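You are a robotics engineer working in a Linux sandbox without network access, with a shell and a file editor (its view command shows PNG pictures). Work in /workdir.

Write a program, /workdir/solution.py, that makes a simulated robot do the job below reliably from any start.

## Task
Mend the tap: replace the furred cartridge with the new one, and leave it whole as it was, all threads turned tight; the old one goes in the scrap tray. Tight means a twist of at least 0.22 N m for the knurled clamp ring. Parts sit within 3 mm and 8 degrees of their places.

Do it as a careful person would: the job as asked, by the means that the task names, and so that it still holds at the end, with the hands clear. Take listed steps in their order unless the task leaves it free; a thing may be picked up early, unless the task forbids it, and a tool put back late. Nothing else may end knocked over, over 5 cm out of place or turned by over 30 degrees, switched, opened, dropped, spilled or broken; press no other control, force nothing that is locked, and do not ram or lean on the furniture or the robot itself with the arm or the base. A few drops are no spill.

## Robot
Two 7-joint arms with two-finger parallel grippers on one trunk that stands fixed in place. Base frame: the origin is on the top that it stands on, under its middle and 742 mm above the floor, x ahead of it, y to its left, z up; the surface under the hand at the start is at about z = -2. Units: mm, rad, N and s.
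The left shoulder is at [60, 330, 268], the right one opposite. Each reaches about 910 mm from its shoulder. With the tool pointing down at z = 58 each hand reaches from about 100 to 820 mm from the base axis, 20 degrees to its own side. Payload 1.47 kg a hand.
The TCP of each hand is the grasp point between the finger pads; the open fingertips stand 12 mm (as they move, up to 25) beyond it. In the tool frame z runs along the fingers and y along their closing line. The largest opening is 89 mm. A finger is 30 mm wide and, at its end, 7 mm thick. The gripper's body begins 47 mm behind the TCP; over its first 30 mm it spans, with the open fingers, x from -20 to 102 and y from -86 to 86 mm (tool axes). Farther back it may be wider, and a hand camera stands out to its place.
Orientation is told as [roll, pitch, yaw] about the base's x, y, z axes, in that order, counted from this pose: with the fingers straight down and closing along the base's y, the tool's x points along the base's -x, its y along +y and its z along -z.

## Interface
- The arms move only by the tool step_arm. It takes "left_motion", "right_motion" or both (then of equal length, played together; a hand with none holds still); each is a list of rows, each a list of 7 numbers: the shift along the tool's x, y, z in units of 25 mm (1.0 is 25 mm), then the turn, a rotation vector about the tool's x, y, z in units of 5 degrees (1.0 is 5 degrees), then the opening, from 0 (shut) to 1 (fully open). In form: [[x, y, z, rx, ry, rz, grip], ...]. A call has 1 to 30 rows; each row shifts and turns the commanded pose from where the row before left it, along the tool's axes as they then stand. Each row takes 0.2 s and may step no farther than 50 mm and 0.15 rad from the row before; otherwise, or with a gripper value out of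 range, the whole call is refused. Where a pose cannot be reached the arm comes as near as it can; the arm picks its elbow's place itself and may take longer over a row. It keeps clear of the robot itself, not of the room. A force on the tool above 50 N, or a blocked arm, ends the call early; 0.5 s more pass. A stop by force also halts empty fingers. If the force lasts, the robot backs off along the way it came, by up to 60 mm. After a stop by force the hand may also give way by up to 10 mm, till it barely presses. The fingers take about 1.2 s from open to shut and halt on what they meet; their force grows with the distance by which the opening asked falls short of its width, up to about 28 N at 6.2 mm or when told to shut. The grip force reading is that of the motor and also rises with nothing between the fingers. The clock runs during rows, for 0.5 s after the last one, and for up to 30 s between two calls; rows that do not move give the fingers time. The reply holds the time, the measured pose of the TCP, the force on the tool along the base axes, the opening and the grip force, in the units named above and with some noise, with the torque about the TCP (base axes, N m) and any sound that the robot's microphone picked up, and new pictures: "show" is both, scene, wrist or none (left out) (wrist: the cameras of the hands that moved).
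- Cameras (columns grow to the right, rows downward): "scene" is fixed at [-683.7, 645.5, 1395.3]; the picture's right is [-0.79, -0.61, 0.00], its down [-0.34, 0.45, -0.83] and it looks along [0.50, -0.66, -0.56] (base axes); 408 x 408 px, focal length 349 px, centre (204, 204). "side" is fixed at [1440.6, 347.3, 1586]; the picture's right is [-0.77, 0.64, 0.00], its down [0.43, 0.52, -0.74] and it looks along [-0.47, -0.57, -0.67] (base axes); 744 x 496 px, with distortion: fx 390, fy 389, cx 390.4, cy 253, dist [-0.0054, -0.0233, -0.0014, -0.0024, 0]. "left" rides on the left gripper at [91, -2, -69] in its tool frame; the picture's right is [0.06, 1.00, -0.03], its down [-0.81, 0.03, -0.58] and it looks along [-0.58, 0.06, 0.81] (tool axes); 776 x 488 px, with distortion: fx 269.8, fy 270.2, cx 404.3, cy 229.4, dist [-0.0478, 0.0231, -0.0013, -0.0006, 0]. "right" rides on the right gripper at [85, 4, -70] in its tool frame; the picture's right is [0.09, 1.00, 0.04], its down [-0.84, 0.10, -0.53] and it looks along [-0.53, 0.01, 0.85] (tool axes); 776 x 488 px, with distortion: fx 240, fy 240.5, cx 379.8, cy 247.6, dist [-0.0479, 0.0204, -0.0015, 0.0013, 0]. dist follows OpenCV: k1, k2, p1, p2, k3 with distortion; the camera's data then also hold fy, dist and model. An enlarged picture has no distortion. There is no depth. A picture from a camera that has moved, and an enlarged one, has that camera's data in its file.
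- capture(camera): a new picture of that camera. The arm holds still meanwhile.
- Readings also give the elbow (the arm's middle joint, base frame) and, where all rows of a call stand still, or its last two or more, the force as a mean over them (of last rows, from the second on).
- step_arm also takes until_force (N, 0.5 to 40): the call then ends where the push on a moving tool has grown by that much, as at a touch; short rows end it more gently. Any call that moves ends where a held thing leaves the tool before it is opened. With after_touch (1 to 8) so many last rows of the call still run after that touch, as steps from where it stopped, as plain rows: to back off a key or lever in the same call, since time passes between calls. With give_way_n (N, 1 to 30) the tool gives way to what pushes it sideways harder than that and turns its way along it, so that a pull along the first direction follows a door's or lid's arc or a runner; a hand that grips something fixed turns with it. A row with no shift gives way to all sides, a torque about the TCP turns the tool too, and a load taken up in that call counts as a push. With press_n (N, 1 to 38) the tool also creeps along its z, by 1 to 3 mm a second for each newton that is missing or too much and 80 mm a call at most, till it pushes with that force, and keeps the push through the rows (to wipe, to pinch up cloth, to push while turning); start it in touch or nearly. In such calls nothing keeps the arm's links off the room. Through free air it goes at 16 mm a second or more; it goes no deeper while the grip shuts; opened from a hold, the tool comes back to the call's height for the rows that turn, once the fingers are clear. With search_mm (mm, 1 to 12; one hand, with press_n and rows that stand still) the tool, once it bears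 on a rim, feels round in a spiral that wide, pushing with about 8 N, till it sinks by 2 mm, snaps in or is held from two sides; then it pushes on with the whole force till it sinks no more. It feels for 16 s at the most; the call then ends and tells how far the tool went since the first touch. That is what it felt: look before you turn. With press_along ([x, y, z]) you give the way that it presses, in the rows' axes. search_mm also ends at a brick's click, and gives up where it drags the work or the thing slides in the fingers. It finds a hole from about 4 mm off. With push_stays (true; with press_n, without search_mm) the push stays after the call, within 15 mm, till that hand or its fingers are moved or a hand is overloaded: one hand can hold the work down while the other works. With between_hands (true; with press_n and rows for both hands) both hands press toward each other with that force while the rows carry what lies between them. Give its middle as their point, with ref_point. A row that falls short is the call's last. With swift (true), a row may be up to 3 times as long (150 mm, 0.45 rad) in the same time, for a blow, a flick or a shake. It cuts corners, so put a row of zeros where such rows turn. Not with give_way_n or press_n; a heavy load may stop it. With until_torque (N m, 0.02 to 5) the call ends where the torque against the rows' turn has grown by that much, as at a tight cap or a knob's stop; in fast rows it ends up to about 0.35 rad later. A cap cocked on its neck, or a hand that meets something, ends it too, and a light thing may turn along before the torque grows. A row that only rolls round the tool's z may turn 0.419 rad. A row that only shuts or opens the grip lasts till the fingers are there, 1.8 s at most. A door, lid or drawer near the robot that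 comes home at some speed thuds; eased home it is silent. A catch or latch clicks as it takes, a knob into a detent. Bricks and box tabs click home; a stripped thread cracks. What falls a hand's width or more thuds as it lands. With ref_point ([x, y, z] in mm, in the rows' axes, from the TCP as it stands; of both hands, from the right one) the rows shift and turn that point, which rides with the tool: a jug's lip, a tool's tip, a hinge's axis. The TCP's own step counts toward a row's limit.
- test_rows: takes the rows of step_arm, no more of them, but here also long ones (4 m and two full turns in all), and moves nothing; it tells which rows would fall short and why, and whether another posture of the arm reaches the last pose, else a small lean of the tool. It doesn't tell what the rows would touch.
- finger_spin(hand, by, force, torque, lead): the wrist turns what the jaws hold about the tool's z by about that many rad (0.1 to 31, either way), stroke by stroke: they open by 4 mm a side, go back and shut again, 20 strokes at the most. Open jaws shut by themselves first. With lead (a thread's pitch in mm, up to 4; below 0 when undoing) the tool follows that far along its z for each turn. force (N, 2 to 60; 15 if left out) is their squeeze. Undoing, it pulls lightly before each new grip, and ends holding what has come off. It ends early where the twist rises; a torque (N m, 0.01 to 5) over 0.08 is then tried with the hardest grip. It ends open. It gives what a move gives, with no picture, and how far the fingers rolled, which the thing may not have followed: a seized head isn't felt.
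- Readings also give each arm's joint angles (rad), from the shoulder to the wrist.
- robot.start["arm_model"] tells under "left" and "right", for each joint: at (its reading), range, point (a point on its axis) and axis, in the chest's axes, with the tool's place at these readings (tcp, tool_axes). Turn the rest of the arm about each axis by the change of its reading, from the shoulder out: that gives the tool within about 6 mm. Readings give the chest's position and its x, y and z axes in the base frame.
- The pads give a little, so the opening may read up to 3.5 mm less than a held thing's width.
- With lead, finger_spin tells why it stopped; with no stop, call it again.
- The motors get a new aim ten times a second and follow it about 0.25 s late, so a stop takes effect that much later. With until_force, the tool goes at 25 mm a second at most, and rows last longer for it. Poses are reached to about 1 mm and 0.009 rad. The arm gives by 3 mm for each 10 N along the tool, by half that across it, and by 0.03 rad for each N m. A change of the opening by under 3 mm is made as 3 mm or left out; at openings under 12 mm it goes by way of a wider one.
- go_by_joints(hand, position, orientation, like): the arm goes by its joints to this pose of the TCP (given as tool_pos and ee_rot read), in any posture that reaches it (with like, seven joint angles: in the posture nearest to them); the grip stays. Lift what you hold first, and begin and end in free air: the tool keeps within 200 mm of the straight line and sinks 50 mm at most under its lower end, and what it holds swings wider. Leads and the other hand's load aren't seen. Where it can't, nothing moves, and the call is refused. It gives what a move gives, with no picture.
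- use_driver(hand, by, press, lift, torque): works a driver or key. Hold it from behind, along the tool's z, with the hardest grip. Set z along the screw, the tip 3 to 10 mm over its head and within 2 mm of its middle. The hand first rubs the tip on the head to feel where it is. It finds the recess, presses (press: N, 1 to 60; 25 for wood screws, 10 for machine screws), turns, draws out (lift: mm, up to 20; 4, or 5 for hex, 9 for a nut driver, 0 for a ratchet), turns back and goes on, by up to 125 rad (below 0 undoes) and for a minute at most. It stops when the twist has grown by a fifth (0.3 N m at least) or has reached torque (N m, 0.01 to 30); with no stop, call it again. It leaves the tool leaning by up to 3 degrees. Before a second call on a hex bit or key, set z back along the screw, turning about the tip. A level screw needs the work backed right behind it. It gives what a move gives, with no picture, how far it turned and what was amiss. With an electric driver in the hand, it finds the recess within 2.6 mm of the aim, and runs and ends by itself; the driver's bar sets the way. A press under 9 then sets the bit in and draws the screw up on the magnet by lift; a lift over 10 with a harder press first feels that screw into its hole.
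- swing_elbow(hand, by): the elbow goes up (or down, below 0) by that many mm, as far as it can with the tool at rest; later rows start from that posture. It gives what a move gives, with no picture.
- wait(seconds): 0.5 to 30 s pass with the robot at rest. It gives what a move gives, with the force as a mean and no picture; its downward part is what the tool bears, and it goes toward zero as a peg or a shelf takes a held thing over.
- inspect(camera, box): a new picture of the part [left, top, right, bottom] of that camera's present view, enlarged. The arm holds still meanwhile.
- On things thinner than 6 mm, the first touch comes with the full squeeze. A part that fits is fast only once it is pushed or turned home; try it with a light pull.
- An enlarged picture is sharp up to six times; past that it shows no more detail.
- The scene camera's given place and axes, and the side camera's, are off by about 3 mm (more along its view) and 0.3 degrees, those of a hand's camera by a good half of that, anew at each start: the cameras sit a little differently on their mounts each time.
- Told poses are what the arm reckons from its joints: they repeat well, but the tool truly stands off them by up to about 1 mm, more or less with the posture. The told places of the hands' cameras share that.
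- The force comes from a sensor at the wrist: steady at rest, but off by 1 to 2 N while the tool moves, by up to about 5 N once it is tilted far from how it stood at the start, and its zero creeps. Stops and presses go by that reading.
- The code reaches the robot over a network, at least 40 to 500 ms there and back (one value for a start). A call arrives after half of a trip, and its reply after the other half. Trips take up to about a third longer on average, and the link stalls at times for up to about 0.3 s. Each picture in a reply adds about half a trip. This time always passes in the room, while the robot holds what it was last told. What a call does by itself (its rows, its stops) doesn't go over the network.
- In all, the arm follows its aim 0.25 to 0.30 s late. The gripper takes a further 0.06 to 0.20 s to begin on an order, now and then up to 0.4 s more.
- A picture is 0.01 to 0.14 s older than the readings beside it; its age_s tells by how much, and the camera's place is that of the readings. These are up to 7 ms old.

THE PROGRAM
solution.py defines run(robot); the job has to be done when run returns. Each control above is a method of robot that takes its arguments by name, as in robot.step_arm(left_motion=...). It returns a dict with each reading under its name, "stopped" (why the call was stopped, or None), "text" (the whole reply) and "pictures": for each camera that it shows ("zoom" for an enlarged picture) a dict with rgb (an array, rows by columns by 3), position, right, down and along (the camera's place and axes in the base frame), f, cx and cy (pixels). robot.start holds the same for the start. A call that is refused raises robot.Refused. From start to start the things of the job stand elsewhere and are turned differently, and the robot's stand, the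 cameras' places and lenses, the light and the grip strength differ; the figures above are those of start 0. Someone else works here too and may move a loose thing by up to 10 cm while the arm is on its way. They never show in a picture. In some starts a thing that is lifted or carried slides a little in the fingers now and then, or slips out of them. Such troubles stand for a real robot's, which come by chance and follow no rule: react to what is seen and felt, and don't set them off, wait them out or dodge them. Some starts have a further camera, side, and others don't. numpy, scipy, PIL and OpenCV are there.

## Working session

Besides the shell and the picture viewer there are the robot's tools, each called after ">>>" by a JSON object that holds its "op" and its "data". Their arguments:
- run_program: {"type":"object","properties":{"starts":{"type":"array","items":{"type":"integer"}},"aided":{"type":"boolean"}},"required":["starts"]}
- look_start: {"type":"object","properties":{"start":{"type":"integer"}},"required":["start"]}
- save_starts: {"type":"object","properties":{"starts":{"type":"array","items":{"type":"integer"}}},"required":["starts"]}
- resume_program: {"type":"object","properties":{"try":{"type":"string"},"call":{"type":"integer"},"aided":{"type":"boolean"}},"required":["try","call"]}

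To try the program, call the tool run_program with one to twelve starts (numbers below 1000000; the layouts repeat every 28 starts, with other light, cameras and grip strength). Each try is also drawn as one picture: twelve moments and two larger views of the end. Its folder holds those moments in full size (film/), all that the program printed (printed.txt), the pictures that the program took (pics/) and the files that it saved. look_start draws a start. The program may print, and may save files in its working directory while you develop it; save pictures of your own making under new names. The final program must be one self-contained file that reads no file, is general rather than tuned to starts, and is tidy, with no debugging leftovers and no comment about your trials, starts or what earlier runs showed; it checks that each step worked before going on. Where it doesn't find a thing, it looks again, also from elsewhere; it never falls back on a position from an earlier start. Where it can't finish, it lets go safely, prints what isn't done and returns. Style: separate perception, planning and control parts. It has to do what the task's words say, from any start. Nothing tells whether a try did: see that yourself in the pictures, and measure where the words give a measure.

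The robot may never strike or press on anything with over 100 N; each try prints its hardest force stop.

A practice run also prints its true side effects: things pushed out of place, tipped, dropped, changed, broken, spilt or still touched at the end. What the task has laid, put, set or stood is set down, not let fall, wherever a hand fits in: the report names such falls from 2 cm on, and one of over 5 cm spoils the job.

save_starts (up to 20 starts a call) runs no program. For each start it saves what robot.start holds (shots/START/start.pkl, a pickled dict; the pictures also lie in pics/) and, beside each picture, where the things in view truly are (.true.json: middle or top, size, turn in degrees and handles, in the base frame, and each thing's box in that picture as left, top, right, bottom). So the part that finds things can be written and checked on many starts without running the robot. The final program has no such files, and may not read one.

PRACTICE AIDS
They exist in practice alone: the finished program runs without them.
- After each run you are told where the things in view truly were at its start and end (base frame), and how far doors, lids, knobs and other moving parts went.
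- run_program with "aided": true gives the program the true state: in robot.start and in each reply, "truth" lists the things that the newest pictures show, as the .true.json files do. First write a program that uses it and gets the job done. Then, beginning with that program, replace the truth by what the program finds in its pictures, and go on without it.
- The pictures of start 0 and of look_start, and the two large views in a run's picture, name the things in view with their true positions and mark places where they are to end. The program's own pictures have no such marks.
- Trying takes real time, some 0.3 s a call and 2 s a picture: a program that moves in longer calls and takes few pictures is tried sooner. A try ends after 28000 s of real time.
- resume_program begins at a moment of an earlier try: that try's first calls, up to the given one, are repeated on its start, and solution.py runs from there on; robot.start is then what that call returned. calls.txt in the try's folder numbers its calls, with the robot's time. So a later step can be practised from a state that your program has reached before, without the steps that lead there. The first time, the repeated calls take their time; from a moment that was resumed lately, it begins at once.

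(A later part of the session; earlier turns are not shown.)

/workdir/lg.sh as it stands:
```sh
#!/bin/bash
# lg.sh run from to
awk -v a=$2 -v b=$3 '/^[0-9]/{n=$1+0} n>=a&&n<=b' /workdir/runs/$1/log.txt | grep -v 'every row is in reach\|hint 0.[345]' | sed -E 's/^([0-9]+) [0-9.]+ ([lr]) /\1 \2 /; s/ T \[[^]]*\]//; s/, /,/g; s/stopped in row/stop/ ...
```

```bash
cd /workdir && for a in "365 253 352" "366 85 245" "369 141 265" "370 117 212" "368 550 600" "369 352 385"; do set -- $a; echo == $1; ./lg.sh 044_start$1 $2 $3 150 | grep "> pick\|see_close.*[0-9]\|until_force': 7\|fall short" | sed -E "s/ w [0-9.]+ [0-9.]+ el.*//" | cut -c1-130; done
```

```text
== 365
# > pick clamp ring right 5.38 w51 pitch 0 room 22.0 way [ 0.01 -0.01  1.  ]
258 PIC 28 right see_close clamp ring rt 806
# ! see_close clamp ring 0.26
# > pick clamp ring right 5.44 w51 pitch 0 room 22.0 way [ 0.   -0.01  1.  ]
268 PIC 30 right see_close clamp ring rt 842
270 PIC 31 right see_close clamp ring rt 844
# < see_close clamp ring 0.82 err [0.2,-0.2,2.3] yaw 0.0 t 0.0/0
272 r 13 [281.3,-244.9,115.4] [-0.1,0.0,-155.3] F [-1.0,-0.6,0.7]
# > pick clamp ring right 5.46 w51 pitch 0 room 22.0 way [ 0.02 -0.01  1.  ]
284 PIC 33 right see_close clamp ring rt 889
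# ! see_close clamp ring 0.02
# > pick clamp ring right 5.44 w51 pitch 0 room 22.0 way [ 0.02 -0.01  1.  ]
294 PIC 35 right see_close clamp ring rt 917
296 PIC 36 right see_close clamp ring rt 919
# < see_close clamp ring 0.77 err [0.3,-0.6,2.4] yaw 0.0 t 0.0/0
299 r 13 [282.2,-244.8,139.7] [0.1,0.2,69.7] F [-1.7,0.0,1.6]
# > pick clamp ring right 5.44 w51 pitch 0 room 22.0 way [0.02 0.   1.  ]
311 PIC 38 right see_close clamp ring rt 967
313 PIC 39 right see_close clamp ring rt 968
# < see_close clamp ring 0.69 err [-0.4,-0.5,2.1] yaw 0.0 t 0.0/0
318 r 14 [281.2,-244.3,138.7] [0.2,0.0,-87.8] F [-1.1,0.4,2.6]
# > pick clamp ring right 5.45 w51 pitch 0 room 22.0 way [0.01 0.   1.  ]
330 PIC 41 right see_close clamp ring rt 1015
332 PIC 42 right see_close clamp ring rt 1016
# < see_close clamp ring 0.80 err [0.4,-0.5,2.0] yaw 0.0 t 0.0/0
334 r 14 [283.5,-244.0,138.1] [-0.4,0.0,92.1] F [-1.0,0.1,2.6]
# > pick clamp ring right 5.63 w51 pitch 0 room 22.0 way [ 0.   -0.02  1.  ]
# > pick clamp ring right 5.65 w51 pitch 0 room 22.0 way [0.01 0.   1.  ]
== 366
# > pick lever right 3.31 w17 pitch 11 room 22.0 way [ 0.61 -0.73  0.29]
94 PIC 17 right see_close lever rt 258
96 PIC 18 right see_close lever rt 260
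# < see_close lever 0.87 err [1.5,-4.8,2.4] yaw -0.6 t 19.0/19
99 r 13 [339.7,-202.1,86.4] [-7.3,-6.7,132.7] F [0.5,-0.3,-0.1]
# > pick lever right 3.31 w17 pitch 11 room 22.0 way [ 0.63 -0.73  0.27]
113 PIC 20 right see_close lever rt 297
115 PIC 21 right see_close lever rt 299
# < see_close lever 0.88 err [1.4,-3.5,2.3] yaw -0.7 t 19.0/19
117 r 12 [339.7,-200.2,85.2] [-7.1,-6.8,133.1] F [0.5,-0.2,-0.2]
# > pick lever right 3.33 w17 pitch 11 room 22.0 way [ 0.62 -0.73  0.28]
131 PIC 23 right see_close lever rt 330
133 PIC 24 right see_close lever rt 331
# < see_close lever 0.44 err [-2.6,0.4,0.4] yaw -1.0 t 19.2/19
135 r 13 [336.4,-196.5,85.5] [7.5,6.7,-47.4] F [0.5,0.0,0.1]
# > pick lever right 3.83 w17 pitch 11 room 22.0 way [ 0.62 -0.73  0.27]
148 PIC 26 right see_close lever rt 362
150 PIC 27 right see_close lever rt 364
# < see_close lever 0.48 err [-1.2,0.4,-0.5] yaw -0.5 t 19.3/19
153 r 13 [334.0,-194.7,83.3] [7.3,6.4,-47.0] F [0.7,-0.2,0.1]
# > pick lever left 3.82 w17 pitch 11 room 22.0 way [ 0.61 -0.75  0.26]
171 PIC 29 left see_close lever rt 395
173 PIC 30 left see_close lever rt 397
# < see_close lever 0.84 err [-1.0,-0.4,0.5] yaw -0.9 t 18.9/19
176 l 13 [332.8,-191.7,84.5] [-7.1,-6.4,132.8] F [-0.2,-1.0,-0.2]
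# > pick lever left 5.33 w41 pitch 11 room 22.0 way [-0.1  -0.2   0.97]
189 PIC 32 left see_close lever rt 422
191 PIC 33 left see_close lever rt 424
# < see_close lever 0.73 err [-1.1,0.1,0.1] yaw -1.1 t 19.5/19
194 l 14 [260.8,-128.6,127.5] [-13.1,-3.3,154.6] F [-0.6,-0.2,0.8]
# > pick lever right 5.34 w41 pitch 11 room 22.0 way [-0.1  -0.2   0.97]
212 PIC 35 right see_close lever rt 466
214 PIC 36 right see_close lever rt 468
# < see_close lever 0.76 err [2.0,-3.3,2.1] yaw -1.1 t 19.2/19
219 r 13 [265.5,-129.5,126.1] [-13.5,-3.1,154.6] F [0.8,0.4,0.7]
# > pick lever left 3.81 w17 pitch 11 room 22.0 way [ 0.61 -0.75  0.25]
239 PIC 38 left see_close lever rt 517
241 PIC 39 left see_close lever rt 519
# < see_close lever 0.85 err [-0.6,-0.3,0.4] yaw -1.0 t 18.9/19
243 l 13 [330.6,-191.5,85.0] [-7.1,-5.8,132.5] F [0.0,-0.9,0.0]
== 369
# > pick dome left 5.49 w56 pitch 11 room 22.0 way [0.01 0.02 1.  ]
146 PIC 25 left see_close dome rt 470
148 PIC 26 left see_close dome rt 472
# < see_close dome 0.50 err [-0.7,1.1,0.2] yaw -0.0 t 0.0/0
153 l 13 [226.0,361.1,115.1] [0.0,-11.2,142.2] F [-2.9,-0.5,1.1]
# > pick dome left 5.54 w56 pitch 11 room 22.0 way [ 0. -0.  1.]
165 PIC 28 left see_close dome rt 506
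167 PIC 29 left see_close dome rt 508
# < see_close dome 0.80 err [-0.1,0.4,1.1] yaw -0.0 t 0.0/0
169 l 13 [225.8,363.9,133.6] [0.4,-11.1,-105.6] F [-0.5,-1.8,1.7]
# > pick dome left 5.55 w56 pitch 11 room 22.0 way [-0.  0.  1.]
181 PIC 31 left see_close dome rt 539
183 PIC 32 left see_close dome rt 541
# < see_close dome 0.74 err [-0.2,0.3,0.9] yaw -0.0 t 0.0/0
185 l 14 [226.3,364.0,133.4] [-0.4,11.4,74.5] F [-1.0,-0.8,2.4]
# > pick dome left 5.55 w56 pitch 11 room 22.0 way [0. 0. 1.]
197 PIC 34 left see_close dome rt 578
199 PIC 35 left see_close dome rt 580
# < see_close dome 0.77 err [0.2,0.3,1.2] yaw -0.0 t 0.0/0
204 l 14 [227.6,360.9,135.1] [-0.2,-10.8,164.7] F [-1.5,0.1,1.9]
# > pick dome left 5.59 w56 pitch 11 room 22.0 way [0. 0. 1.]
216 PIC 37 left see_close dome rt 613
218 PIC 38 left see_close dome rt 615
# < see_close dome 0.82 err [-0.1,0.4,0.9] yaw -0.0 t 0.0/0
221 l 14 [227.0,359.0,135.2] [0.0,11.2,-60.6] F [-0.6,-0.2,1.8]
# > pick dome left 5.59 w56 pitch 11 room 22.0 way [0. 0. 1.]
233 PIC 40 left see_close dome rt 646
# ! see_close dome 0.00
# > pick dome left 5.62 w56 pitch 11 room 22.0 way [0. 0. 1.]
243 PIC 42 left see_close dome rt 674
245 PIC 43 left see_close dome rt 676
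# < see_close dome 0.79 err [-0.1,0.3,0.8] yaw -0.0 t 0.0/0
247 l 14 [226.1,360.2,115.7] [0.5,11.6,-37.3] F [-4.2,1.0,2.3]
# > pick dome left 5.76 w56 pitch 23 room 22.0 way [0. 0. 1.]
259 PIC 45 left see_close dome rt 722
261 PIC 46 left see_close dome rt 724
# < see_close dome 0.73 err [-0.4,0.3,1.0] yaw -0.0 t 0.0/0
263 l 14 [222.9,367.3,125.9] [0.2,-22.5,-83.5] F [-1.0,-0.7,1.8]
== 370
# > pick lever left 6.14 w41 pitch 169 room 22.0 way [-0.01 -0.03  1.  ]
122 PIC 27 left see_close lever rt 405
124 PIC 28 left see_close lever rt 407
# < see_close lever 0.58 err [-41.6,34.5,-3.8] yaw 84.6 t 175.2/175
129 l 13 [143.0,207.2,112.7] [-1.5,-6.3,163.8] F [-1.7,2.1,1.1]
# > pick lever left 5.96 w41 pitch 169 room 22.0 way [-0.07 -0.01  1.  ]
142 PIC 30 left see_close lever rt 449
144 PIC 31 left see_close lever rt 451
# < see_close lever 0.85 err [0.2,0.8,0.0] yaw 155.4 t 175.5/175
146 l 14 [138.2,205.7,109.7] [-4.3,-10.2,97.5] F [-0.6,0.3,-0.3]
# > pick lever left 6.02 w41 pitch 169 room 22.0 way [-0.07 -0.04  1.  ]
159 PIC 33 left see_close lever rt 487
# ! see_close lever 0.03
# > pick lever left 6.04 w41 pitch 124 room 9 way [0.62 0.78 0.1 ]
166 test left hand would fall short: row 6 (row 6: the arm would meet the robot's body; short by 108.0 mm and 0.0 rad; no clear po
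# > pick lever left 6.03 w41 pitch 124 room 9 way [0.62 0.78 0.1 ]
177 test left hand would fall short: row 6 (row 6: the arm would meet the robot's body; short by 107.0 mm and 0.0 rad; no clear po
# > pick lever left 6.02 w41 pitch 124 room 9 way [0.62 0.78 0.1 ]
188 test left hand would fall short: row 6 (row 6: the arm would meet the robot's body; short by 107.0 mm and 0.0 rad; no clear po
# > pick lever left 6.05 w41 pitch 124 room 9 way [0.62 0.78 0.1 ]
199 test left hand would fall short: row 6 (row 6: the arm would meet the robot's body; short by 107.0 mm and 0.0 rad; no clear po
# > pick lever left 4.52 w41 pitch 169 room 9 way [-0.  0.  1.]
210 test left hand would fall short: row 8 (row 8: the arm would meet the robot's body; short by 171.0 mm and 0.0 rad; no clear po
== 368
# > pick clamp ring right 0.99 w47 pitch 0 room 22.0 way [0.01 0.03 1.  ]
555 PIC 114 right see_close clamp ring rt 2186
557 PIC 115 right see_close clamp ring rt 2188
# < see_close clamp ring 0.83 err [-0.0,-0.9,3.2] yaw 0.0 t 0.0/0
559 r 13 [306.1,-291.6,90.8] [0.2,0.2,152.7] F [0.3,0.2,-0.3]
# > pick clamp ring right 0.99 w47 pitch 0 room 22.0 way [0.01 0.01 1.  ]
572 PIC 117 right see_close clamp ring rt 2217
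574 PIC 118 right see_close clamp ring rt 2219
# < see_close clamp ring 0.87 err [-0.6,-1.8,2.6] yaw 0.0 t 0.0/0
576 r 13 [306.0,-293.2,89.6] [0.4,0.2,130.2] F [0.3,-0.1,-0.3]
# > pick clamp ring right 0.76 w47 pitch 34 room 22.0 way [0.01 0.01 1.  ]
588 PIC 120 right see_close clamp ring rt 2249
590 PIC 121 right see_close clamp ring rt 2250
# < see_close clamp ring 0.82 err [1.2,-1.6,2.2] yaw 0.0 t 0.0/0
592 r 14 [325.7,-291.0,87.5] [0.1,-34.0,152.7] F [0.5,-0.3,-0.4]
== 369
# > pick clamp ring left 1.00 w49 pitch 0 room 22.0 way [0.   0.05 1.  ]
357 PIC 51 left see_close clamp ring rt 1065
359 PIC 52 left see_close clamp ring rt 1067
# < see_close clamp ring 0.89 err [-0.7,0.7,1.2] yaw -0.0 t 0.0/0
362 l 13 [316.6,389.0,94.1] [-0.2,0.2,178.1] F [0.1,0.2,0.6]
# > pick clamp ring left 1.16 w49 pitch 22 room 22.0 way [0.   0.02 1.  ]
375 PIC 54 left see_close clamp ring rt 1122
377 PIC 55 left see_close clamp ring rt 1124
# < see_close clamp ring 0.89 err [-0.1,0.1,1.4] yaw -0.0 t 0.0/0
379 l 13 [324.1,396.5,93.9] [-0.3,-22.3,177.7] F [0.6,0.2,0.5]
```

```bash
cd /workdir && cat /tmp/bash_jobs.1000/6e67647bb1b9/stdout | tail -80; cat /tmp/bash_jobs.1000/6e67647bb1b9/stderr | tail; cat dev/t33.py; wc -l src/*
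```

```text
clamp ring true 0.42 0.42 0.43 0.43 0.43 0.43 0.44 0.45 0.51 0.52 0.54 0.57 0.57 0.58 0.66 0.69 0.69 0.71 0.72 0.72 0.73 0.73 0.74 0.75 0.76 0.76 0.78 0.78 0.79 0.80 0.80 0.81 0.81
    025 25 40 0.72 e999 t1/-1 pen 0.00 z-0 False
    044 364 35 0.57 e999 t177/-1 pen 0.00 z-2 False
    044 370 121 0.57 e999 t178/-1 pen 0.00 z56 False
    026 22 24 0.35 e247 t35/180 pen 0.02 z162 False
dome true 0.49(p0.02) 0.53 0.59 0.60 0.62 0.64 0.64 0.64 0.66 0.66 0.67 0.69 0.69 0.69 0.69 0.70 0.70 0.70 0.71 0.71 0.71 0.73 0.74 0.75 0.76 0.76 0.79 0.79 0.81
    025 25 18 0.67 e999 t180/-1 pen 0.00 z-1 False
    025 2 86 0.62 e999 t180/-1 pen 0.00 z-2 False
    044 370 50 0.41 e999 t97/-1 pen 0.00 z1 False
    025 16 78 0.40 e241 t101/0 pen 0.00 z59 False
furred cartridge true 0.53 0.54 0.55 0.55 0.56 0.56 0.56 0.57 0.58 0.59 0.59 0.59 0.59 0.60 0.60 0.61 0.61 0.63 0.65 0.66 0.67
    044 370 130 0.63 e999 t0/-1 pen 0.00 z59 False
    044 367 53 0.54 e83 t173/0 pen 0.09 z98 False
    044 369 61 0.51 e104 t140/90 pen 0.30 z119 False
    044 364 41 0.45 e126 t140/0 pen 0.09 z129 False
    044 366 64 0.43 e999 t161/-1 pen 0.08 z114 False
    044 368 128 0.43 e122 t140/0 pen 0.09 z131 False
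    026 12 32 0.42 e999 t157/-1 pen 0.00 z141 False
    025 4 38 0.38 e229 t156/0 pen 0.00 z147 False
    025 9 31 0.36 e244 t167/90 pen 0.00 z155 False
    025 4 28 0.35 e229 t156/0 pen 0.00 z146 False
lever true 0.21 0.57 0.58 0.61 0.62 0.62 0.63 0.63 0.64 0.64 0.67 0.67(p0.04) 0.68 0.68 0.68 0.69 0.69 0.69 0.70 0.70 0.70 0.71 0.71 0.71 0.72 0.73 0.73 0.74 0.74 0.74 0.75 0.75 0.76 0.76 0.76 0.76 0.77 0.77 0.77 0.78 0.79 0.80 0.81 0.81 0.81 0.86
    044 370 25 0.62 e55 t176/175 pen 0.00 z51 True
    025 12 40 0.44 e287 t102/90 pen 0.00 z-73 False
    025 12 49 0.25 e89 t92/90 pen 0.06 z-15 True
    028 287 18 0.24 e51 t90/74 pen 0.02 z156 True
    025 12 47 0.23 e63 t77/90 pen 0.03 z17 True
    028 287 153 0.21 e79 t168/74 pen 0.00 z212 True
    028 280 18 0.21 e88 t154/71 pen 0.00 z218 True
new cartridge true 0.53 0.55 0.58 0.60 0.61 0.61 0.64 0.64 0.65 0.65 0.65 0.66 0.66 0.67 0.67 0.68 0.69 0.69 0.69 0.70 0.70 0.70 0.71 0.72 0.74
528

real	16m30.279s
user	31m44.538s
sys	0m2.817s
from vis import *
import time,os
from multiprocessing import Pool
cv2.setNumThreads(1)
NM={LEVER:'tap lever',DOME:'tap dome',RING:'knurled clamp ring',OLD:'furred cartridge',NEW:'new cartridge'}
C={LEVER:(39.3,0,16.95),DOME:(0,0,14.5),RING:(0,0,7.5)}
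def one(run):
    out=[]
    for d,sc,part,view in records(run,'states.pkl'):
        if not len(d['spot']): continue
        try: views=[view(d['pic']),view(d['pic']+1)]
        except IndexError: continue
        if not all(v.meta['tag'].startswith('see_fallen') for v in views): continue
        t=views[0].meta['truth'].get(NM[part]) or views[1].meta['truth'].get(NM[part])
        r=best_of(search_any_way_up(part,sc.scale,s,views,36,8) for s in d['spot'])
        c=r.pose.apply(np.array(C.get(part,(0,-1.35,33.65)))*sc.scale)
        e=np.linalg.norm(c-t['centre']) if t else 999
        near=bool(t) and apart(d['spot'][0],t['centre'])<(75 if part is LEVER else 40) and abs(np.mean(d['spot'],0)[2]-t['centre'][2])<50
        pts=r.pose.apply(sc.shape(part).points)
        pen=tap_shape(sc.fitted,sc.scale).contains(sc.tap.inverse().apply(pts)).mean()
        out.append((run,d['pic'],part.name,r.score,e,math.degrees(r.pose.tilt),t['tilt'] if t else -1,pen,pts[:,2].min()-sc.table,near))
    return out
if __name__=='__main__':
    runs=sorted(r for r in os.listdir('/workdir/runs') if r[:3] in sys.argv[1].split(',') and os.path.exists(f'/workdir/runs/{r}/states.pkl'))
    res=sum(Pool(2).map(one,runs[::-1],1),[])
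    pickle.dump(res,open('/tmp/t33.pkl','wb'))
    for n in sorted({r[2] for r in res}):
        R=[r for r in res if r[2]==n]
        print(n,'true',' '.join('%.2f'%r[3]+('(p%.2f)'%r[7] if r[7]>.01 else '') for r in sorted(R,key=lambda r:r[3]) if r[4]<10))
        for r in sorted(R,key=lambda r:-r[3]):
            if r[4]>=10 and (r[3]>PARTS[n].seen-0.13 or r[9]): print('   ',r[0][:3],r[0][9:],r[1],'%.2f e%.0f t%.0f/%d pen %.2f z%.0f %s'%r[3:])
    print(len(res))
  100 src/p0_model.py
  190 src/p0b_shapes.py
  347 src/p1_vision.py
  395 src/p2_plan.py
  314 src/p3_control.py
  614 src/p4_job.py
 1960 total
```

```bash
cd /workdir && cat src/p4_job.py
```

```text
# ======================================================================================
# The job
# ======================================================================================

TIGHT = 0.4         # the twist that the ring is given
THREAD_RISE = 0.4   # mm for each rad
SURVEYS = (((330, 420, 0.2), (440, 250, 0.3), (330, 80, 0.2)),
           ((250, 600, 0.2), (480, 450, 0.4), (500, 100, 0.4)))


class Job:
    def __init__(self, robot):
        readings = dict(robot.start)
        self.robot = robot
        self.arms = {hand: Arm(robot, hand, readings) for hand in SHOULDER}
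        self.arm = None         # the arm at work; the other one rests
        self.fitter = None      # the hand that works on the tap
        self.scene = None
        self.held = None        # the part in the hand
        self.hold = None        # its pose in the tool's axes

    def steps(self):
        return [("find the tap, the tray and the new cartridge", self.survey),
                ("measure the tap", self.measure_tap),
                *((f"take the {part.name} off", partial(self.take_off, part)) for part in (LEVER, DOME, RING)),
                ("put the furred cartridge in the scrap tray", self.scrap),
                *((f"fit the {part.name}", partial(self.put_on, part)) for part in (NEW, RING, DOME, LEVER))]

    def attempt(self, step, tries=8):
        if self.scene:
            self.scene.refused.clear()
        for left in reversed(range(tries)):
            try:
                return step()
            except (Trouble, self.robot.Refused) as trouble:
                if not left or isinstance(trouble, Lost):
                    raise
                print(f"Trying again: {trouble}")
                with contextlib.suppress(Trouble, self.robot.Refused):
                    self.let_go()
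                with contextlib.suppress(Trouble, self.robot.Refused):
                    if isinstance(trouble, Blocked) and self.arm:
                        self.arm.rest()

    def let_go(self):
        """Frees the hand after a step that went wrong: what it holds stays on the tap or is set down."""
        if self.arm is None or self.scene is None:
            return
        with contextlib.suppress(Trouble, self.robot.Refused):
            if self.held and self.arm.held_width and self.held not in self.scene.fitted:
                self.park()
        if self.held and self.held not in self.scene.fitted:
            if apart(self.arm.p, self.scene.tap.p) < 40:
                self.scene.fitted.append(self.held)
            else:
                self.lose(self.held)
            with contextlib.suppress(Trouble):
                if self.arm.held_width:
                    self.arm.lower(self.scene.table, 4)
        self.release()

    def lose(self, part):
        """Notes that a part lies somewhere under the hand, any way up."""
        self.scene.loose[part] = Pose.upright(at_height(self.arm.p, self.scene.table))
        self.scene.astray.add(part)

    # ---- getting about

    def use(self, hand):
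        if self.arm not in (None, self.arms[hand]):
            self.arm.rest()
        self.arm = self.arms[hand]
        return self.arm

    @contextlib.contextmanager
    def trying(self, tool, arm=None):
        """Notes a pose if things go wrong on the way to it or there, so that another one is chosen next."""
        try:
            yield
        except Trouble as trouble:
            if not isinstance(trouble, Dropped):
                self.scene.refused.append(((arm or self.arm).hand, tool))
            raise

    def travel(self, goal, then=None, width=None):
        """Goes over all things to the goal, provided that the arm gets there and on to the next pose."""
        arm = self.arm
        if arm.wound(goal.p) and apart(arm.p, goal.p) > 130:
            arm.gather()
        load = self.hold.apply(self.scene.shape(self.held).points[::10]) if self.held else np.empty((0, 3))
        way = Planner(self.scene).route(arm.hand, arm.pose, goal, load)
        with self.trying(then or goal):
            if not arm.reaches(way + [then or goal]):
                raise Unreachable("the arm does not reach a pose")
            arm.go(*way, mm=30.0 if self.held else 45.0, width=width)
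            if arm.p[2] > goal.p[2] + 3 and arm.lower(goal.p[2], 5.0, mm=5.0):
                raise Trouble("the hand met something on its way down")

    def over_tap(self, height, yaw):
        return Pose(self.scene.tap.apply(height * self.scene.scale * UP), tool_axes(yaw))

    def sweep(self):
        return Planner(self.scene).sweep(self.fitter)[1:]

    # ---- looking

    def survey(self):
        """Looks over the table with both hands' cameras."""
        def stations(hand, places):
            return [Pose(np.array([x, math.copysign(y, SHOULDER[hand][1]), 520]), tool_axes(math.pi, pitch))
                    for x, y, pitch in places]

        for arm in sorted(self.arms.values(), key=lambda arm: -abs(arm.p[1])):
            arm.go(stations(arm.hand, SURVEYS[0])[0], width=Arm.FULL_OPENING)
            arm.swing_elbow(150)
        views, parts = [], [OLD, RING, DOME, LEVER]
        for places in SURVEYS:
            for hand in SHOULDER:
                arm = self.use(hand)
                for station in stations(hand, places):
                    arm.go(station)
                    views.append(arm.look(station.apply((-70, 0, 430)), 325))
            top = table_top(views, 0.0)
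            tap, tray, new = find_tap(views, top, parts), find_tray(views, top, 0), find_new_cartridge(views, top, 0)
            if tap and tray and new is not None:
                table = tap.pose.p[2]
                loose = {NEW: Pose.upright(at_height(new, table + STAND_SEAT * tap.scale))}
                self.scene = Scene(table_top(views, table), tap.pose, tap.scale, tray.lifted(table), new, parts, loose)
                return
        raise Trouble("not all things were seen")

    def measure_tap(self):
        """Measures the tap and the camera's mount together, from views all round the tap and a touch on it."""
        scene = self.scene
        self.fitter = Planner(scene, NEW).fitter()
        arm, top = self.use(self.fitter), LEVER.seat + LEVER.top
        self.travel(self.over_tap(top + 150, np.mean(self.sweep())), width=Arm.FULL_OPENING)
        self.see_tap(depth=4.0)
        low, high = self.sweep()
        views, poses = [], []
        for yaw, height in zip(np.linspace(low, high, 3).repeat(2), (150, 60, 60, 150, 150, 60)):
            arm.go(self.over_tap(top + height, yaw))
            arm.wait(0.5)
            views.append(self.see_tap(depth=4.0))
            poses.append(scene.tap)
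        if max(apart(a.p, b.p) for a, b in zip(poses, poses[1:])) > 12:
            raise Trouble("the tap moved while it was measured")
        touched = self.press_top(LEVER, 3.0)
        correction, tap = calibrate(tap_shape(scene.fitted, scene.scale), views, poses, top * scene.scale, touched)
        arm.correction = arm.correction @ correction
        scene.tap, scene.scale = tap.pose, tap.scale

    def look(self, point, radius):
        cover = [(self.scene.shape(self.held), self.arm.pose @ self.hold)] if self.held else []
        return self.arm.look(point, radius, cover)

    def see_tap(self, depth=0.15, unsure=None):
        """Brings the tap's pose up to date from where the hand is; gives the view."""
        scene = self.scene
        shape = tap_shape(scene.fitted, scene.scale, unsure)
        for radius, reach, turns in ((65, 10, 0 if self.held else 1), (250, 130, 10), (65, 15, 2)):
            view = self.look(scene.tap.apply(NECK_TOP * scene.scale * UP), radius)
            guesses = [Pose.upright(scene.tap.p, scene.tap.yaw + 0.04 * i) for i in range(-turns, turns + 1)]
            found = search(shape, guesses, view, reach, (4, 4, depth, 0.002, 0.002, 0.05 * (turns > 0)))
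            if found.score > 0.4:
                scene.tap = found.pose if depth > 1 else Pose(at_height(found.pose.p, scene.table), found.pose.R)
                if reach < 20:
                    return view
        raise Trouble("the tap is not where it stood")

    def see_on_tap(self, part):
        """The pose of a part that should be the top one on the tap, or None."""
        scene, view = self.scene, self.see_tap(unsure=part)
        view.cover.append((tap_shape(scene.fitted[:-1], scene.scale), scene.tap))
        doubt = (0.5, 0.5, 2, 0, 0, 0.03 * part.keyed)
        found = best_of(fit(scene.shape(part), scene.seat(part).lifted(lift), [view], doubt)
                        for lift in np.arange(0, part.entry, 4))
        return found.pose if found.score > 0.4 else None

    def see_held(self):
        """Brings the pose of the part in the hand up to date."""
        shape = self.scene.shape(self.held)
        view = self.arm.look((self.arm.pose @ self.hold).apply(self.held.top / 2 * UP), 50)
        pose, axes, keyed = view.tool @ self.hold, view.tool.R, self.held.keyed
        found = fit(shape, pose, [view], (1, 0.2, 0.2, 0.002, 0.004, 0.03 * keyed), axes, spread=1.0)
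        guesses = [view.tool @ Pose(z * UP, turn((0, pitch, 0))) @ self.hold
                   for z in (-4, 0, 4, 8) for pitch in np.arange(-4, 5) * 0.12]
        slid = search(shape, guesses, view, 12, (3, 1, 3, 0.01, 0.1, 0.1 * keyed), axes)
        found = slid if slid.score > found.score + 0.04 else found
        if found.score < 0.4:
            raise Trouble(f"the {self.held.name} is not seen in the hand")
        self.hold = view.tool.inverse() @ found.pose

    def look_down(self, p, radius, beside=None):
        """A view of p from high up."""
        if not 130 < apart(p, SHOULDER[self.arm.hand]) < 630 or apart(p, SHOULDER[OTHER[self.arm.hand]]) < KEEP_OFF:
            self.use(min(SHOULDER, key=lambda hand: apart(p, SHOULDER[hand])))
        for _ in range(3):
            with contextlib.suppress(Unreachable):
                self.travel(Planner(self.scene).lookout(self.arm.hand, p, beside), width=Arm.FULL_OPENING)
                return self.look(p, radius)
            self.arm.rest()
        raise Unreachable("the hand can't look at a place")

    def see_loose(self, part):
        """Looks for a part where it was last, turned any way about the upright."""
        shape, pose = self.scene.shape(part), self.scene.loose[part]
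        view = self.look_down(pose.apply(shape.points.mean(axis=0)), 90)
        turns = np.arange(72) * math.pi / 36 if part.keyed else [0]
        guesses = [Pose(pose.p, turn(yaw * UP) @ pose.R) for yaw in turns]
        found = search(shape, guesses, view, 20, (4, 4, 2, 0.02, 0.02, 0.1 * part.keyed), count=12)
        return found.pose if found.score > part.seen else None

    def see_fallen(self, part, *spots):
        """Looks from two places for a part that rests any way up near one of the spots, one over the other."""
        look = partial(self.look_down, np.mean(spots, axis=0) + 15 * UP, 115 if part is LEVER else 75)
        views = [look(), look(self.arm.pose)]
        for view in views:
            view.cover += self.scene.bodies(part)
        found = best_of(search_any_way_up(part, self.scene.scale, spot, views, 36, 8) for spot in spots)
        sunk = self.scene.table - found.pose.apply(self.scene.shape(part).points)[:, 2].min()
        return found.pose if found.score > part.seen and sunk < 15 else None

    def hints(self, part, centre):
        """Spots round a centre where a wide view shows something like the part, the likeliest first."""
        scene, planner = self.scene, Planner(self.scene, part)
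        view = self.look_down(at_height(centre, scene.table), 220)
        view.cover += scene.bodies(part)
        hints = []
        for spot in planner.resting_spots(centre):
            found = search_any_way_up(part, scene.scale, spot, [view], 45, 2)
            hints.append((found.score, at_height(found.pose.apply(part.top / 3 * UP), spot[2])))
        view.cover += scene.holders()
        for found in patches([view], scene.top, scene.table + 12, oddness, (36, 36), 12):
            hints.append((0.3 + 2.8 * found.score, at_height(found.pose.p, scene.table)))
        hints.sort(key=lambda hint: -hint[0])
        return [spot for score, spot in hints if score > 0.47 and planner.border[cells(spot)] > 30][:8]

    def hunt(self, part):
        """Searches for a part, outward from where it was last: on the table, on the plate and on the tap."""
        scene, checked = self.scene, []
        levels = (0, STAND_SEAT * scene.scale) if part is NEW else (0,)
        for centre in Planner(scene, part).search_points(scene.loose[part].p):
            piles = []
            with contextlib.suppress(Unreachable):
                piles = [[spot + z * UP for z in levels] for spot in self.hints(part, centre)]
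            piles.insert(1, [scene.seat(part).p + z * UP for z in range(-22, 40, 8)])
            for spots in piles:
                if all(np.linalg.norm(spots[0] - other) > 20 for other in checked):
                    checked.append(spots[0])
                    with contextlib.suppress(Unreachable):
                        if pose := self.see_fallen(part, *spots):
                            return pose
        raise Lost(f"the {part.name} was not found")

    def find(self, part):
        scene = self.scene
        pose = None if part in scene.astray else self.see_loose(part)
        scene.loose[part] = pose or self.hunt(part)
        scene.astray.discard(part)
        return scene.loose[part]

    def see_tray(self, view):
        """Brings the tray's pose up to date; gives how far it has moved."""
        before, tray = self.scene.tray, find_tray([view], self.scene.top, self.scene.table)
        if not tray:
            raise Trouble("the tray is not where it stood")
        self.scene.tray = tray
        return apart(before.p, tray.p)

    # ---- taking and setting down

    def close_on(self, part, pose, grasp):
        """From just before a part, goes on round it and grips it; or comes back if that fails."""
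        arm, tool, width = self.arm, pose @ grasp.tool, self.arm.width
        before = tool.shifted((arm.p - tool.p) @ grasp.way_out * grasp.way_out)
        with self.trying(tool):
            arm.settle(before)
            there = arm.advance((tool.p - arm.p) @ grasp.way_out * grasp.way_out, 7) < 4
            taken = arm.pose.inverse() @ pose
            if not (there and arm.grip(grasp.width)):
                arm.set_jaws(width)
                arm.go(before, mm=10.0)
                raise Trouble(f"the jaws did not {'get' if there else 'reach'} the {part.name}")
        self.held, self.hold = part, Pose(taken.p - (0, taken.apply(grasp.tool.p)[1], 0), grasp.tool.R.T)
        arm.bear(0)

    def see_close(self, part, pose):
        """The pose of a loose part just before the hand, provided that it lies still where it was seen."""
        shape = self.scene.shape(part)
        for shift in (10, 2):
            self.arm.wait(0.5)
            view = self.look(pose.apply(part.top / 2 * UP), 55)
            view.cover += self.scene.bodies(part)
            found = search(shape, [pose], view, 10, (4, 4, 3, 0.005, 0.005, 0.03 * part.keyed), pose.R)
            if found.score < 0.4 or apart(found.pose.p, pose.p) > shift:
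                raise Trouble(f"the {part.name} is not seen where it was")
            pose = found.pose if found.pose.tilt > 0.06 else Pose.upright(found.pose.p, found.pose.yaw)
        return pose

    def pick(self, part, grasp):
        """Takes up a loose part."""
        arm, pose = self.use(grasp.hand), self.scene.loose[part]
        tool = pose @ grasp.tool
        self.travel(tool.shifted(RUN_UP * grasp.way_out), tool, grasp.width + grasp.room)
        with self.trying(tool):
            pose = self.see_close(part, pose)
        self.close_on(part, pose, grasp)
        del self.scene.loose[part]
        arm.nudge(min(20 / grasp.way_out[2], RUN_UP) * grasp.way_out, mm=6.0)

    def hand_over(self):
        """Passes a part that is held from below to the other hand, which takes it from its top."""
        part, giver = self.held, self.arm
        give, grasp = Planner(self.scene).meeting(part, self.hold, giver.hand)
        self.travel(give)
        self.see_held()
        pose, hold = giver.pose @ self.hold, self.hold
        self.arm, self.held, idle = self.arms[grasp.hand], None, giver
        try:
            self.travel((pose @ grasp.tool).backed(170), pose @ grasp.tool, grasp.width + JAW_ROOM)
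            self.arm.go((pose @ grasp.tool).backed(50), mm=20.0)
            self.close_on(part, pose, grasp)
        except Trouble:
            self.arm, self.held, self.hold, idle = giver, part, hold, self.arm
            raise
        finally:
            idle.release()
            idle.rest()

    def stand_up(self, part, next_hand):
        """Takes a loose part however it lies and stands it on a free place of the table."""
        grasp = Planner(self.scene, part).any_grasp(part, self.scene.loose[part])
        if grasp.strain > FORBIDDEN:
            raise Lost(f"no hand gets at the {part.name}")
        self.pick(part, grasp)
        if from_below(part, grasp.tool):
            self.hand_over()
        self.park(next_hand)

    def fetch(self, part, hands, places, pitches):
        """Takes a loose part so that one of the hands can bring it to one of the places; stands it up if need be."""
        for bearable in (1.2, 1.2, 1.8, 2.5, 2.5):
            pose = self.find(part)
            planner = Planner(self.scene, part)
            grasp = planner.grasps(part, pose, hands, places, pitches)[0]
            if grasp.strain < bearable and pose.tilt < 0.5 and not self.scene.over_plate(pose.p):
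                return self.pick(part, grasp)
            self.stand_up(part, min(hands, key=lambda hand: planner.grasps(part, places[0], [hand])[0].strain))
        raise Trouble(f"the {part.name} could not be stood up")

    def release(self):
        self.held = None
        self.arm.release()

    def set_down(self, place):
        part, arm = self.held, self.arm
        self.see_held()
        tool = place @ self.hold.inverse()
        with self.trying(tool):
            arm.go(tool.lifted(20), mm=15.0)
            if not arm.lower(tool.p[2] - 20, 3.5, mm=2.5):
                raise Trouble(f"the {part.name} found nothing to stand on")
            if arm.p[2] > tool.p[2] + 10:
                raise Trouble(f"something is in the way under the {part.name}")
        self.scene.loose[part] = Pose.upright(at_height(place.p, self.scene.floor(place.p)), place.yaw)
        if place.tilt > 0.1:
            self.scene.astray.add(part)
        self.release()

    def park(self, next_hand=None):
        """Stands the held part on a free place of the table."""
        arm = self.arm
        place = Planner(self.scene).parking_place(self.held, self.hold, arm.hand, arm.p, next_hand or self.fitter)
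        self.travel((place @ self.hold.inverse()).lifted(35), place @ self.hold.inverse())
        self.set_down(place)

    # ---- taking the tap apart

    def draw_off(self, part):
        """Takes the top part off the tap and keeps it in the hand; False if it is not on the tap."""
        scene, arm = self.scene, self.use(self.fitter)
        grasp = Planner(scene).grasps(part, scene.seat(part), [self.fitter], pitches=[0])[0]
        if part is RING:
            grasp.tool = scene.grasp(part, self.sweep()[0] - scene.tap.yaw)
        tool = scene.seat(part) @ grasp.tool
        self.travel(tool.lifted(70), tool, grasp.width + JAW_ROOM)
        pose = self.see_on_tap(part)
        if apart(tool.p, scene.tap.p) > 8:
            raise Trouble("the tap has moved")
        if not pose:
            scene.fitted.remove(part)
            self.lose(part)
            return False
        self.close_on(part, pose, grasp)
        if part is RING:
            self.unscrew()
        else:
            self.pull()
        scene.fitted.remove(part)
        arm.nudge(max(scene.summit + 13 - (arm.pose @ self.hold).p[2], 0) * UP, mm=6.0)
        return True

    def pull(self):
        """Pulls the held part free. The tap is light: if it starts to come along, the other hand holds it down."""
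        way, step = (24, 3.0) if self.held in (OLD, NEW) else (3, 1.5)
        if not self.arm.ease_off(way, step, slack=2):
            with self.tap_held_down():
                if not self.arm.ease_off(way, step, slack=way + 5):
                    raise Trouble(f"the {self.held.name} did not come off")

    @contextlib.contextmanager
    def tap_held_down(self):
        """Has the resting hand press on the tap's plate meanwhile, if it can get there."""
        helper = self.arms[OTHER[self.arm.hand]]
        ways = Planner(self.scene).ways_to_plate(helper.hand, helper.pose, self.arm.pose)
        way = next(filter(helper.reaches, ways), None)
        if way is None:
            yield
            return
        try:
            with self.trying(way[-1], helper):
                helper.go(*way, mm=25.0, width=0.0)
                helper.settle(way[-1], within=2)
                if not helper.lower(way[-1].p[2] - 25, 3.0):
                    raise Trouble("the tap's plate was not felt")
                helper.push(30, way[-1].p[2] - 25)
            yield
        finally:
            come = np.argmin([np.linalg.norm(pose.p - helper.p) for pose in way])
            with contextlib.suppress(Blocked):
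                helper.go(*way[come::-1], mm=25.0)
            if apart(helper.p, way[0].p) > 20:
                helper.rest()

    def new_grip_on_ring(self, axis, yaw):
        arm, width = self.arm, RING.width * self.scene.scale
        arm.set_jaws(width + 11)
        tool = Pose(axis, tool_axes(yaw))
        arm.go(tool)
        arm.settle(tool)
        if not arm.grip(width):
            raise Trouble("the jaws lost the ring")
        arm.bear(0)

    def unscrew(self):
        """Turns the ring anticlockwise, stroke by stroke, till a light pull lifts it."""
        arm, (low, high) = self.arm, self.sweep()
        for _ in range(math.ceil(36 / (high - low))):
            start = arm.p
            arm.nudge(THREAD_RISE * (high - low) * UP, (high - low) * UP, give_way_n=3)
            arm.aim, end = arm.pose, arm.p
            if all(arm.bear(2.0) > -2.5 for _ in range(3)):
                self.hold = self.scene.grasp(RING).inverse()
                return
            arm.nudge(end - arm.aim.p)
            self.new_grip_on_ring(at_height((start + end) / 2, end[2]), low)
        raise Trouble("the ring did not come off")

    def take_off(self, part):
        """Brings a part from the tap to the table, also if it has come to lean on the tap."""
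        if part in self.scene.fitted and self.draw_off(part):
            self.park()
        for _ in range(3):
            if self.find(part).p[2] < self.scene.seat(NEW).p[2] - 20:
                return
            self.stand_up(part, self.fitter)
        raise Trouble(f"the {part.name} still lies on the tap")

    def scrap(self):
        """Draws the furred cartridge and stands it in the tray, by way of the table if the other hand has to."""
        scene = self.scene

        def tray_place():
            return Planner(scene).tray_place(self.hold, self.arm.hand)

        if OLD in scene.fitted and self.draw_off(OLD) and tray_place()[0] > 1:
            self.park(Planner(scene).grasps(OLD, scene.tray, SHOULDER)[0].hand)
        if not self.held:
            if self.in_tray():
                return
            self.fetch(OLD, SHOULDER, Planner(scene).tray_places(), PITCHES)
        for _ in range(4):
            place = tray_place()[1]
            self.travel((place @ self.hold.inverse()).lifted(110), place @ self.hold.inverse())
            if self.see_tray(self.look(scene.tray.p, 200)) < 10:
                break
        self.set_down(place)
        if not self.in_tray():
            raise Trouble("the furred cartridge is not in the tray")

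    def in_tray(self):
        middle = self.find(OLD).apply(OLD.top / 3 * UP)
        if apart(middle, self.scene.tray.p) < 180:
            self.see_tray(self.look_down(self.scene.tray.p, 250))
        return within(self.scene.tray, np.subtract(TRAY_SIZE, 30), middle)

    # ---- putting it together

    def put_on(self, part):
        scene = self.scene
        if part in scene.fitted:
            self.take_off(part)
        seat = scene.seat(part)
        places = [seat @ Pose.upright(0 * UP, yaw) for yaw in (range(6) if part is RING else [0])]
        self.fetch(part, [self.fitter], places, [0.0])
        seated = self.enter(part)
        scene.fitted.append(part)
        if part is RING:
            self.screw_on()
        else:
            self.push_on(seated)
        self.release()
        self.see_tap(unsure=part)
        gap = self.press_top(part, 4.0 if part is RING else 39.0) - scene.seat(part).p[2] - part.top * scene.scale
        if abs(gap) > (2.0 if "snap" in self.arm.heard or part in (NEW, RING) else 0.7):
            raise Trouble(f"the {part.name} stands {gap:.1f} mm off its seat")
        pose = self.see_on_tap(part)
        if not pose or part.keyed and abs(wrap(pose.yaw - scene.tap.yaw)) > math.radians(6):
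            raise Trouble(f"the {part.name} does not sit straight")

    def enter(self, part):
        """Brings the held part over the tap and lowers it till it bears; gives the TCP's height when seated."""
        scene, arm, wound_back = self.scene, self.arm, self.sweep()[1]

        def target():
            seat = scene.seat(part)
            if part is RING:
                seat = seat @ Pose.upright(0 * UP, wound_back - lean_and_yaw((seat @ self.hold.inverse()).R)[1])
            return seat @ self.hold.inverse()

        clear = scene.summit + 6 - scene.seat(part).p[2]
        planner = Planner(scene)
        beside = [target().lifted(clear + 30) @ Pose.upright((0, side, 0)) for side in (-55, 55)]
        self.travel(min(beside, key=lambda tool: planner.strain(arm.hand, tool.lifted(60), part.width)), target())
        arm.wait(0.5)
        self.see_held()
        self.see_tap()
        slide = scene.grasp(part).inverse().p - self.hold.p
        if np.linalg.norm(lean_and_yaw(target().R)[0]) > 0.2 or abs(slide[2]) > 6:
            raise Trouble(f"the {part.name} has slid in the fingers")
        arm.go(target().lifted(clear + 20), target().lifted(clear), mm=15.0)
        arm.settle(target().lifted(clear), within=0.35)
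        seated = target().p[2]
        entered = seated + part.entry * scene.scale
        arm.lower(seated, 3.5)
        if arm.p[2] > entered:
            arm.push(8, entered)
        if arm.p[2] > entered:
            arm.feel_for_hole()
        if arm.p[2] > entered:
            raise Trouble(f"the {part.name} did not go on")
        return seated

    def push_on(self, seated):
        """Pushes the held part down; the cartridge is turned to and fro if its lug misses the notch."""
        arm = self.arm
        arm.push(27 if self.held is NEW else 12, seated - 1.5)
        for angle in (0.06, -0.12, 0.18, -0.24) if self.held is NEW else ():
            if arm.p[2] > seated + 2.5:
                arm.nudge(spin=angle * UP)
                arm.push(27, seated - 1.5)
        arm.relax()

    def screw_on(self):
        """Turns the ring clockwise under a light push, stroke by stroke, till it is tight."""
        arm, (low, high) = self.arm, self.sweep()
        axis = self.scene.seat(RING).p
        for _ in range(math.ceil(42 / (high - low))):
            start = arm.p
            stopped = arm.nudge(spin=(low - high) * UP, pivot=axis, until_torque=0.15, press_n=4, give_way_n=3)
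            arm.aim, end = arm.pose, arm.p
            if stopped and (twist := arm.tighten(TIGHT)):
                print(f"The clamp ring is turned tight with {twist:.2f} N m.")
                return
            self.new_grip_on_ring(at_height((start + end) / 2, end[2]), high)
            axis = None
        raise Trouble("the ring did not get tight")

    def press_top(self, part, force):
        """Presses on a part on the tap with the fingertips; gives the height of its top."""
        arm, width = self.arm, part.astride * self.scene.scale
        tool = self.over_tap(part.seat + part.top, arm.yaw).lifted(fingertip(width))
        arm.go(Pose(at_height(tool.p, max(arm.p[2], tool.p[2] + 35)), tool.R))
        arm.set_jaws(width)
        arm.go(tool.lifted(15), mm=10.0)
        arm.settle(tool.lifted(15))
        arm.lower(tool.p[2] - 10, 3.0, mm=2.0)
        arm.push(force, tool.p[2] - 10)
        top, felt = arm.p[2] - fingertip(arm.width), arm.force[2] > 2 or "snap" in arm.heard
        arm.go(tool.lifted(8), tool.lifted(55), mm=20.0)
        if not felt:
            raise Trouble(f"the {part.name} was not felt")
        return top


def run(robot):
    job = Job(robot)
    steps = job.steps()
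    try:
        while steps:
            job.attempt(steps[0][1])
            del steps[0]
    except (Trouble, robot.Refused) as trouble:
        print(f"Stopped: {trouble}. Not done: " + "; ".join(name for name, _ in steps) + ".")
        with contextlib.suppress(Trouble, robot.Refused):
            job.let_go()
    else:
        print("The tap is mended.")
    with contextlib.suppress(Trouble, robot.Refused):
        if job.arm:
            job.arm.rest()
```

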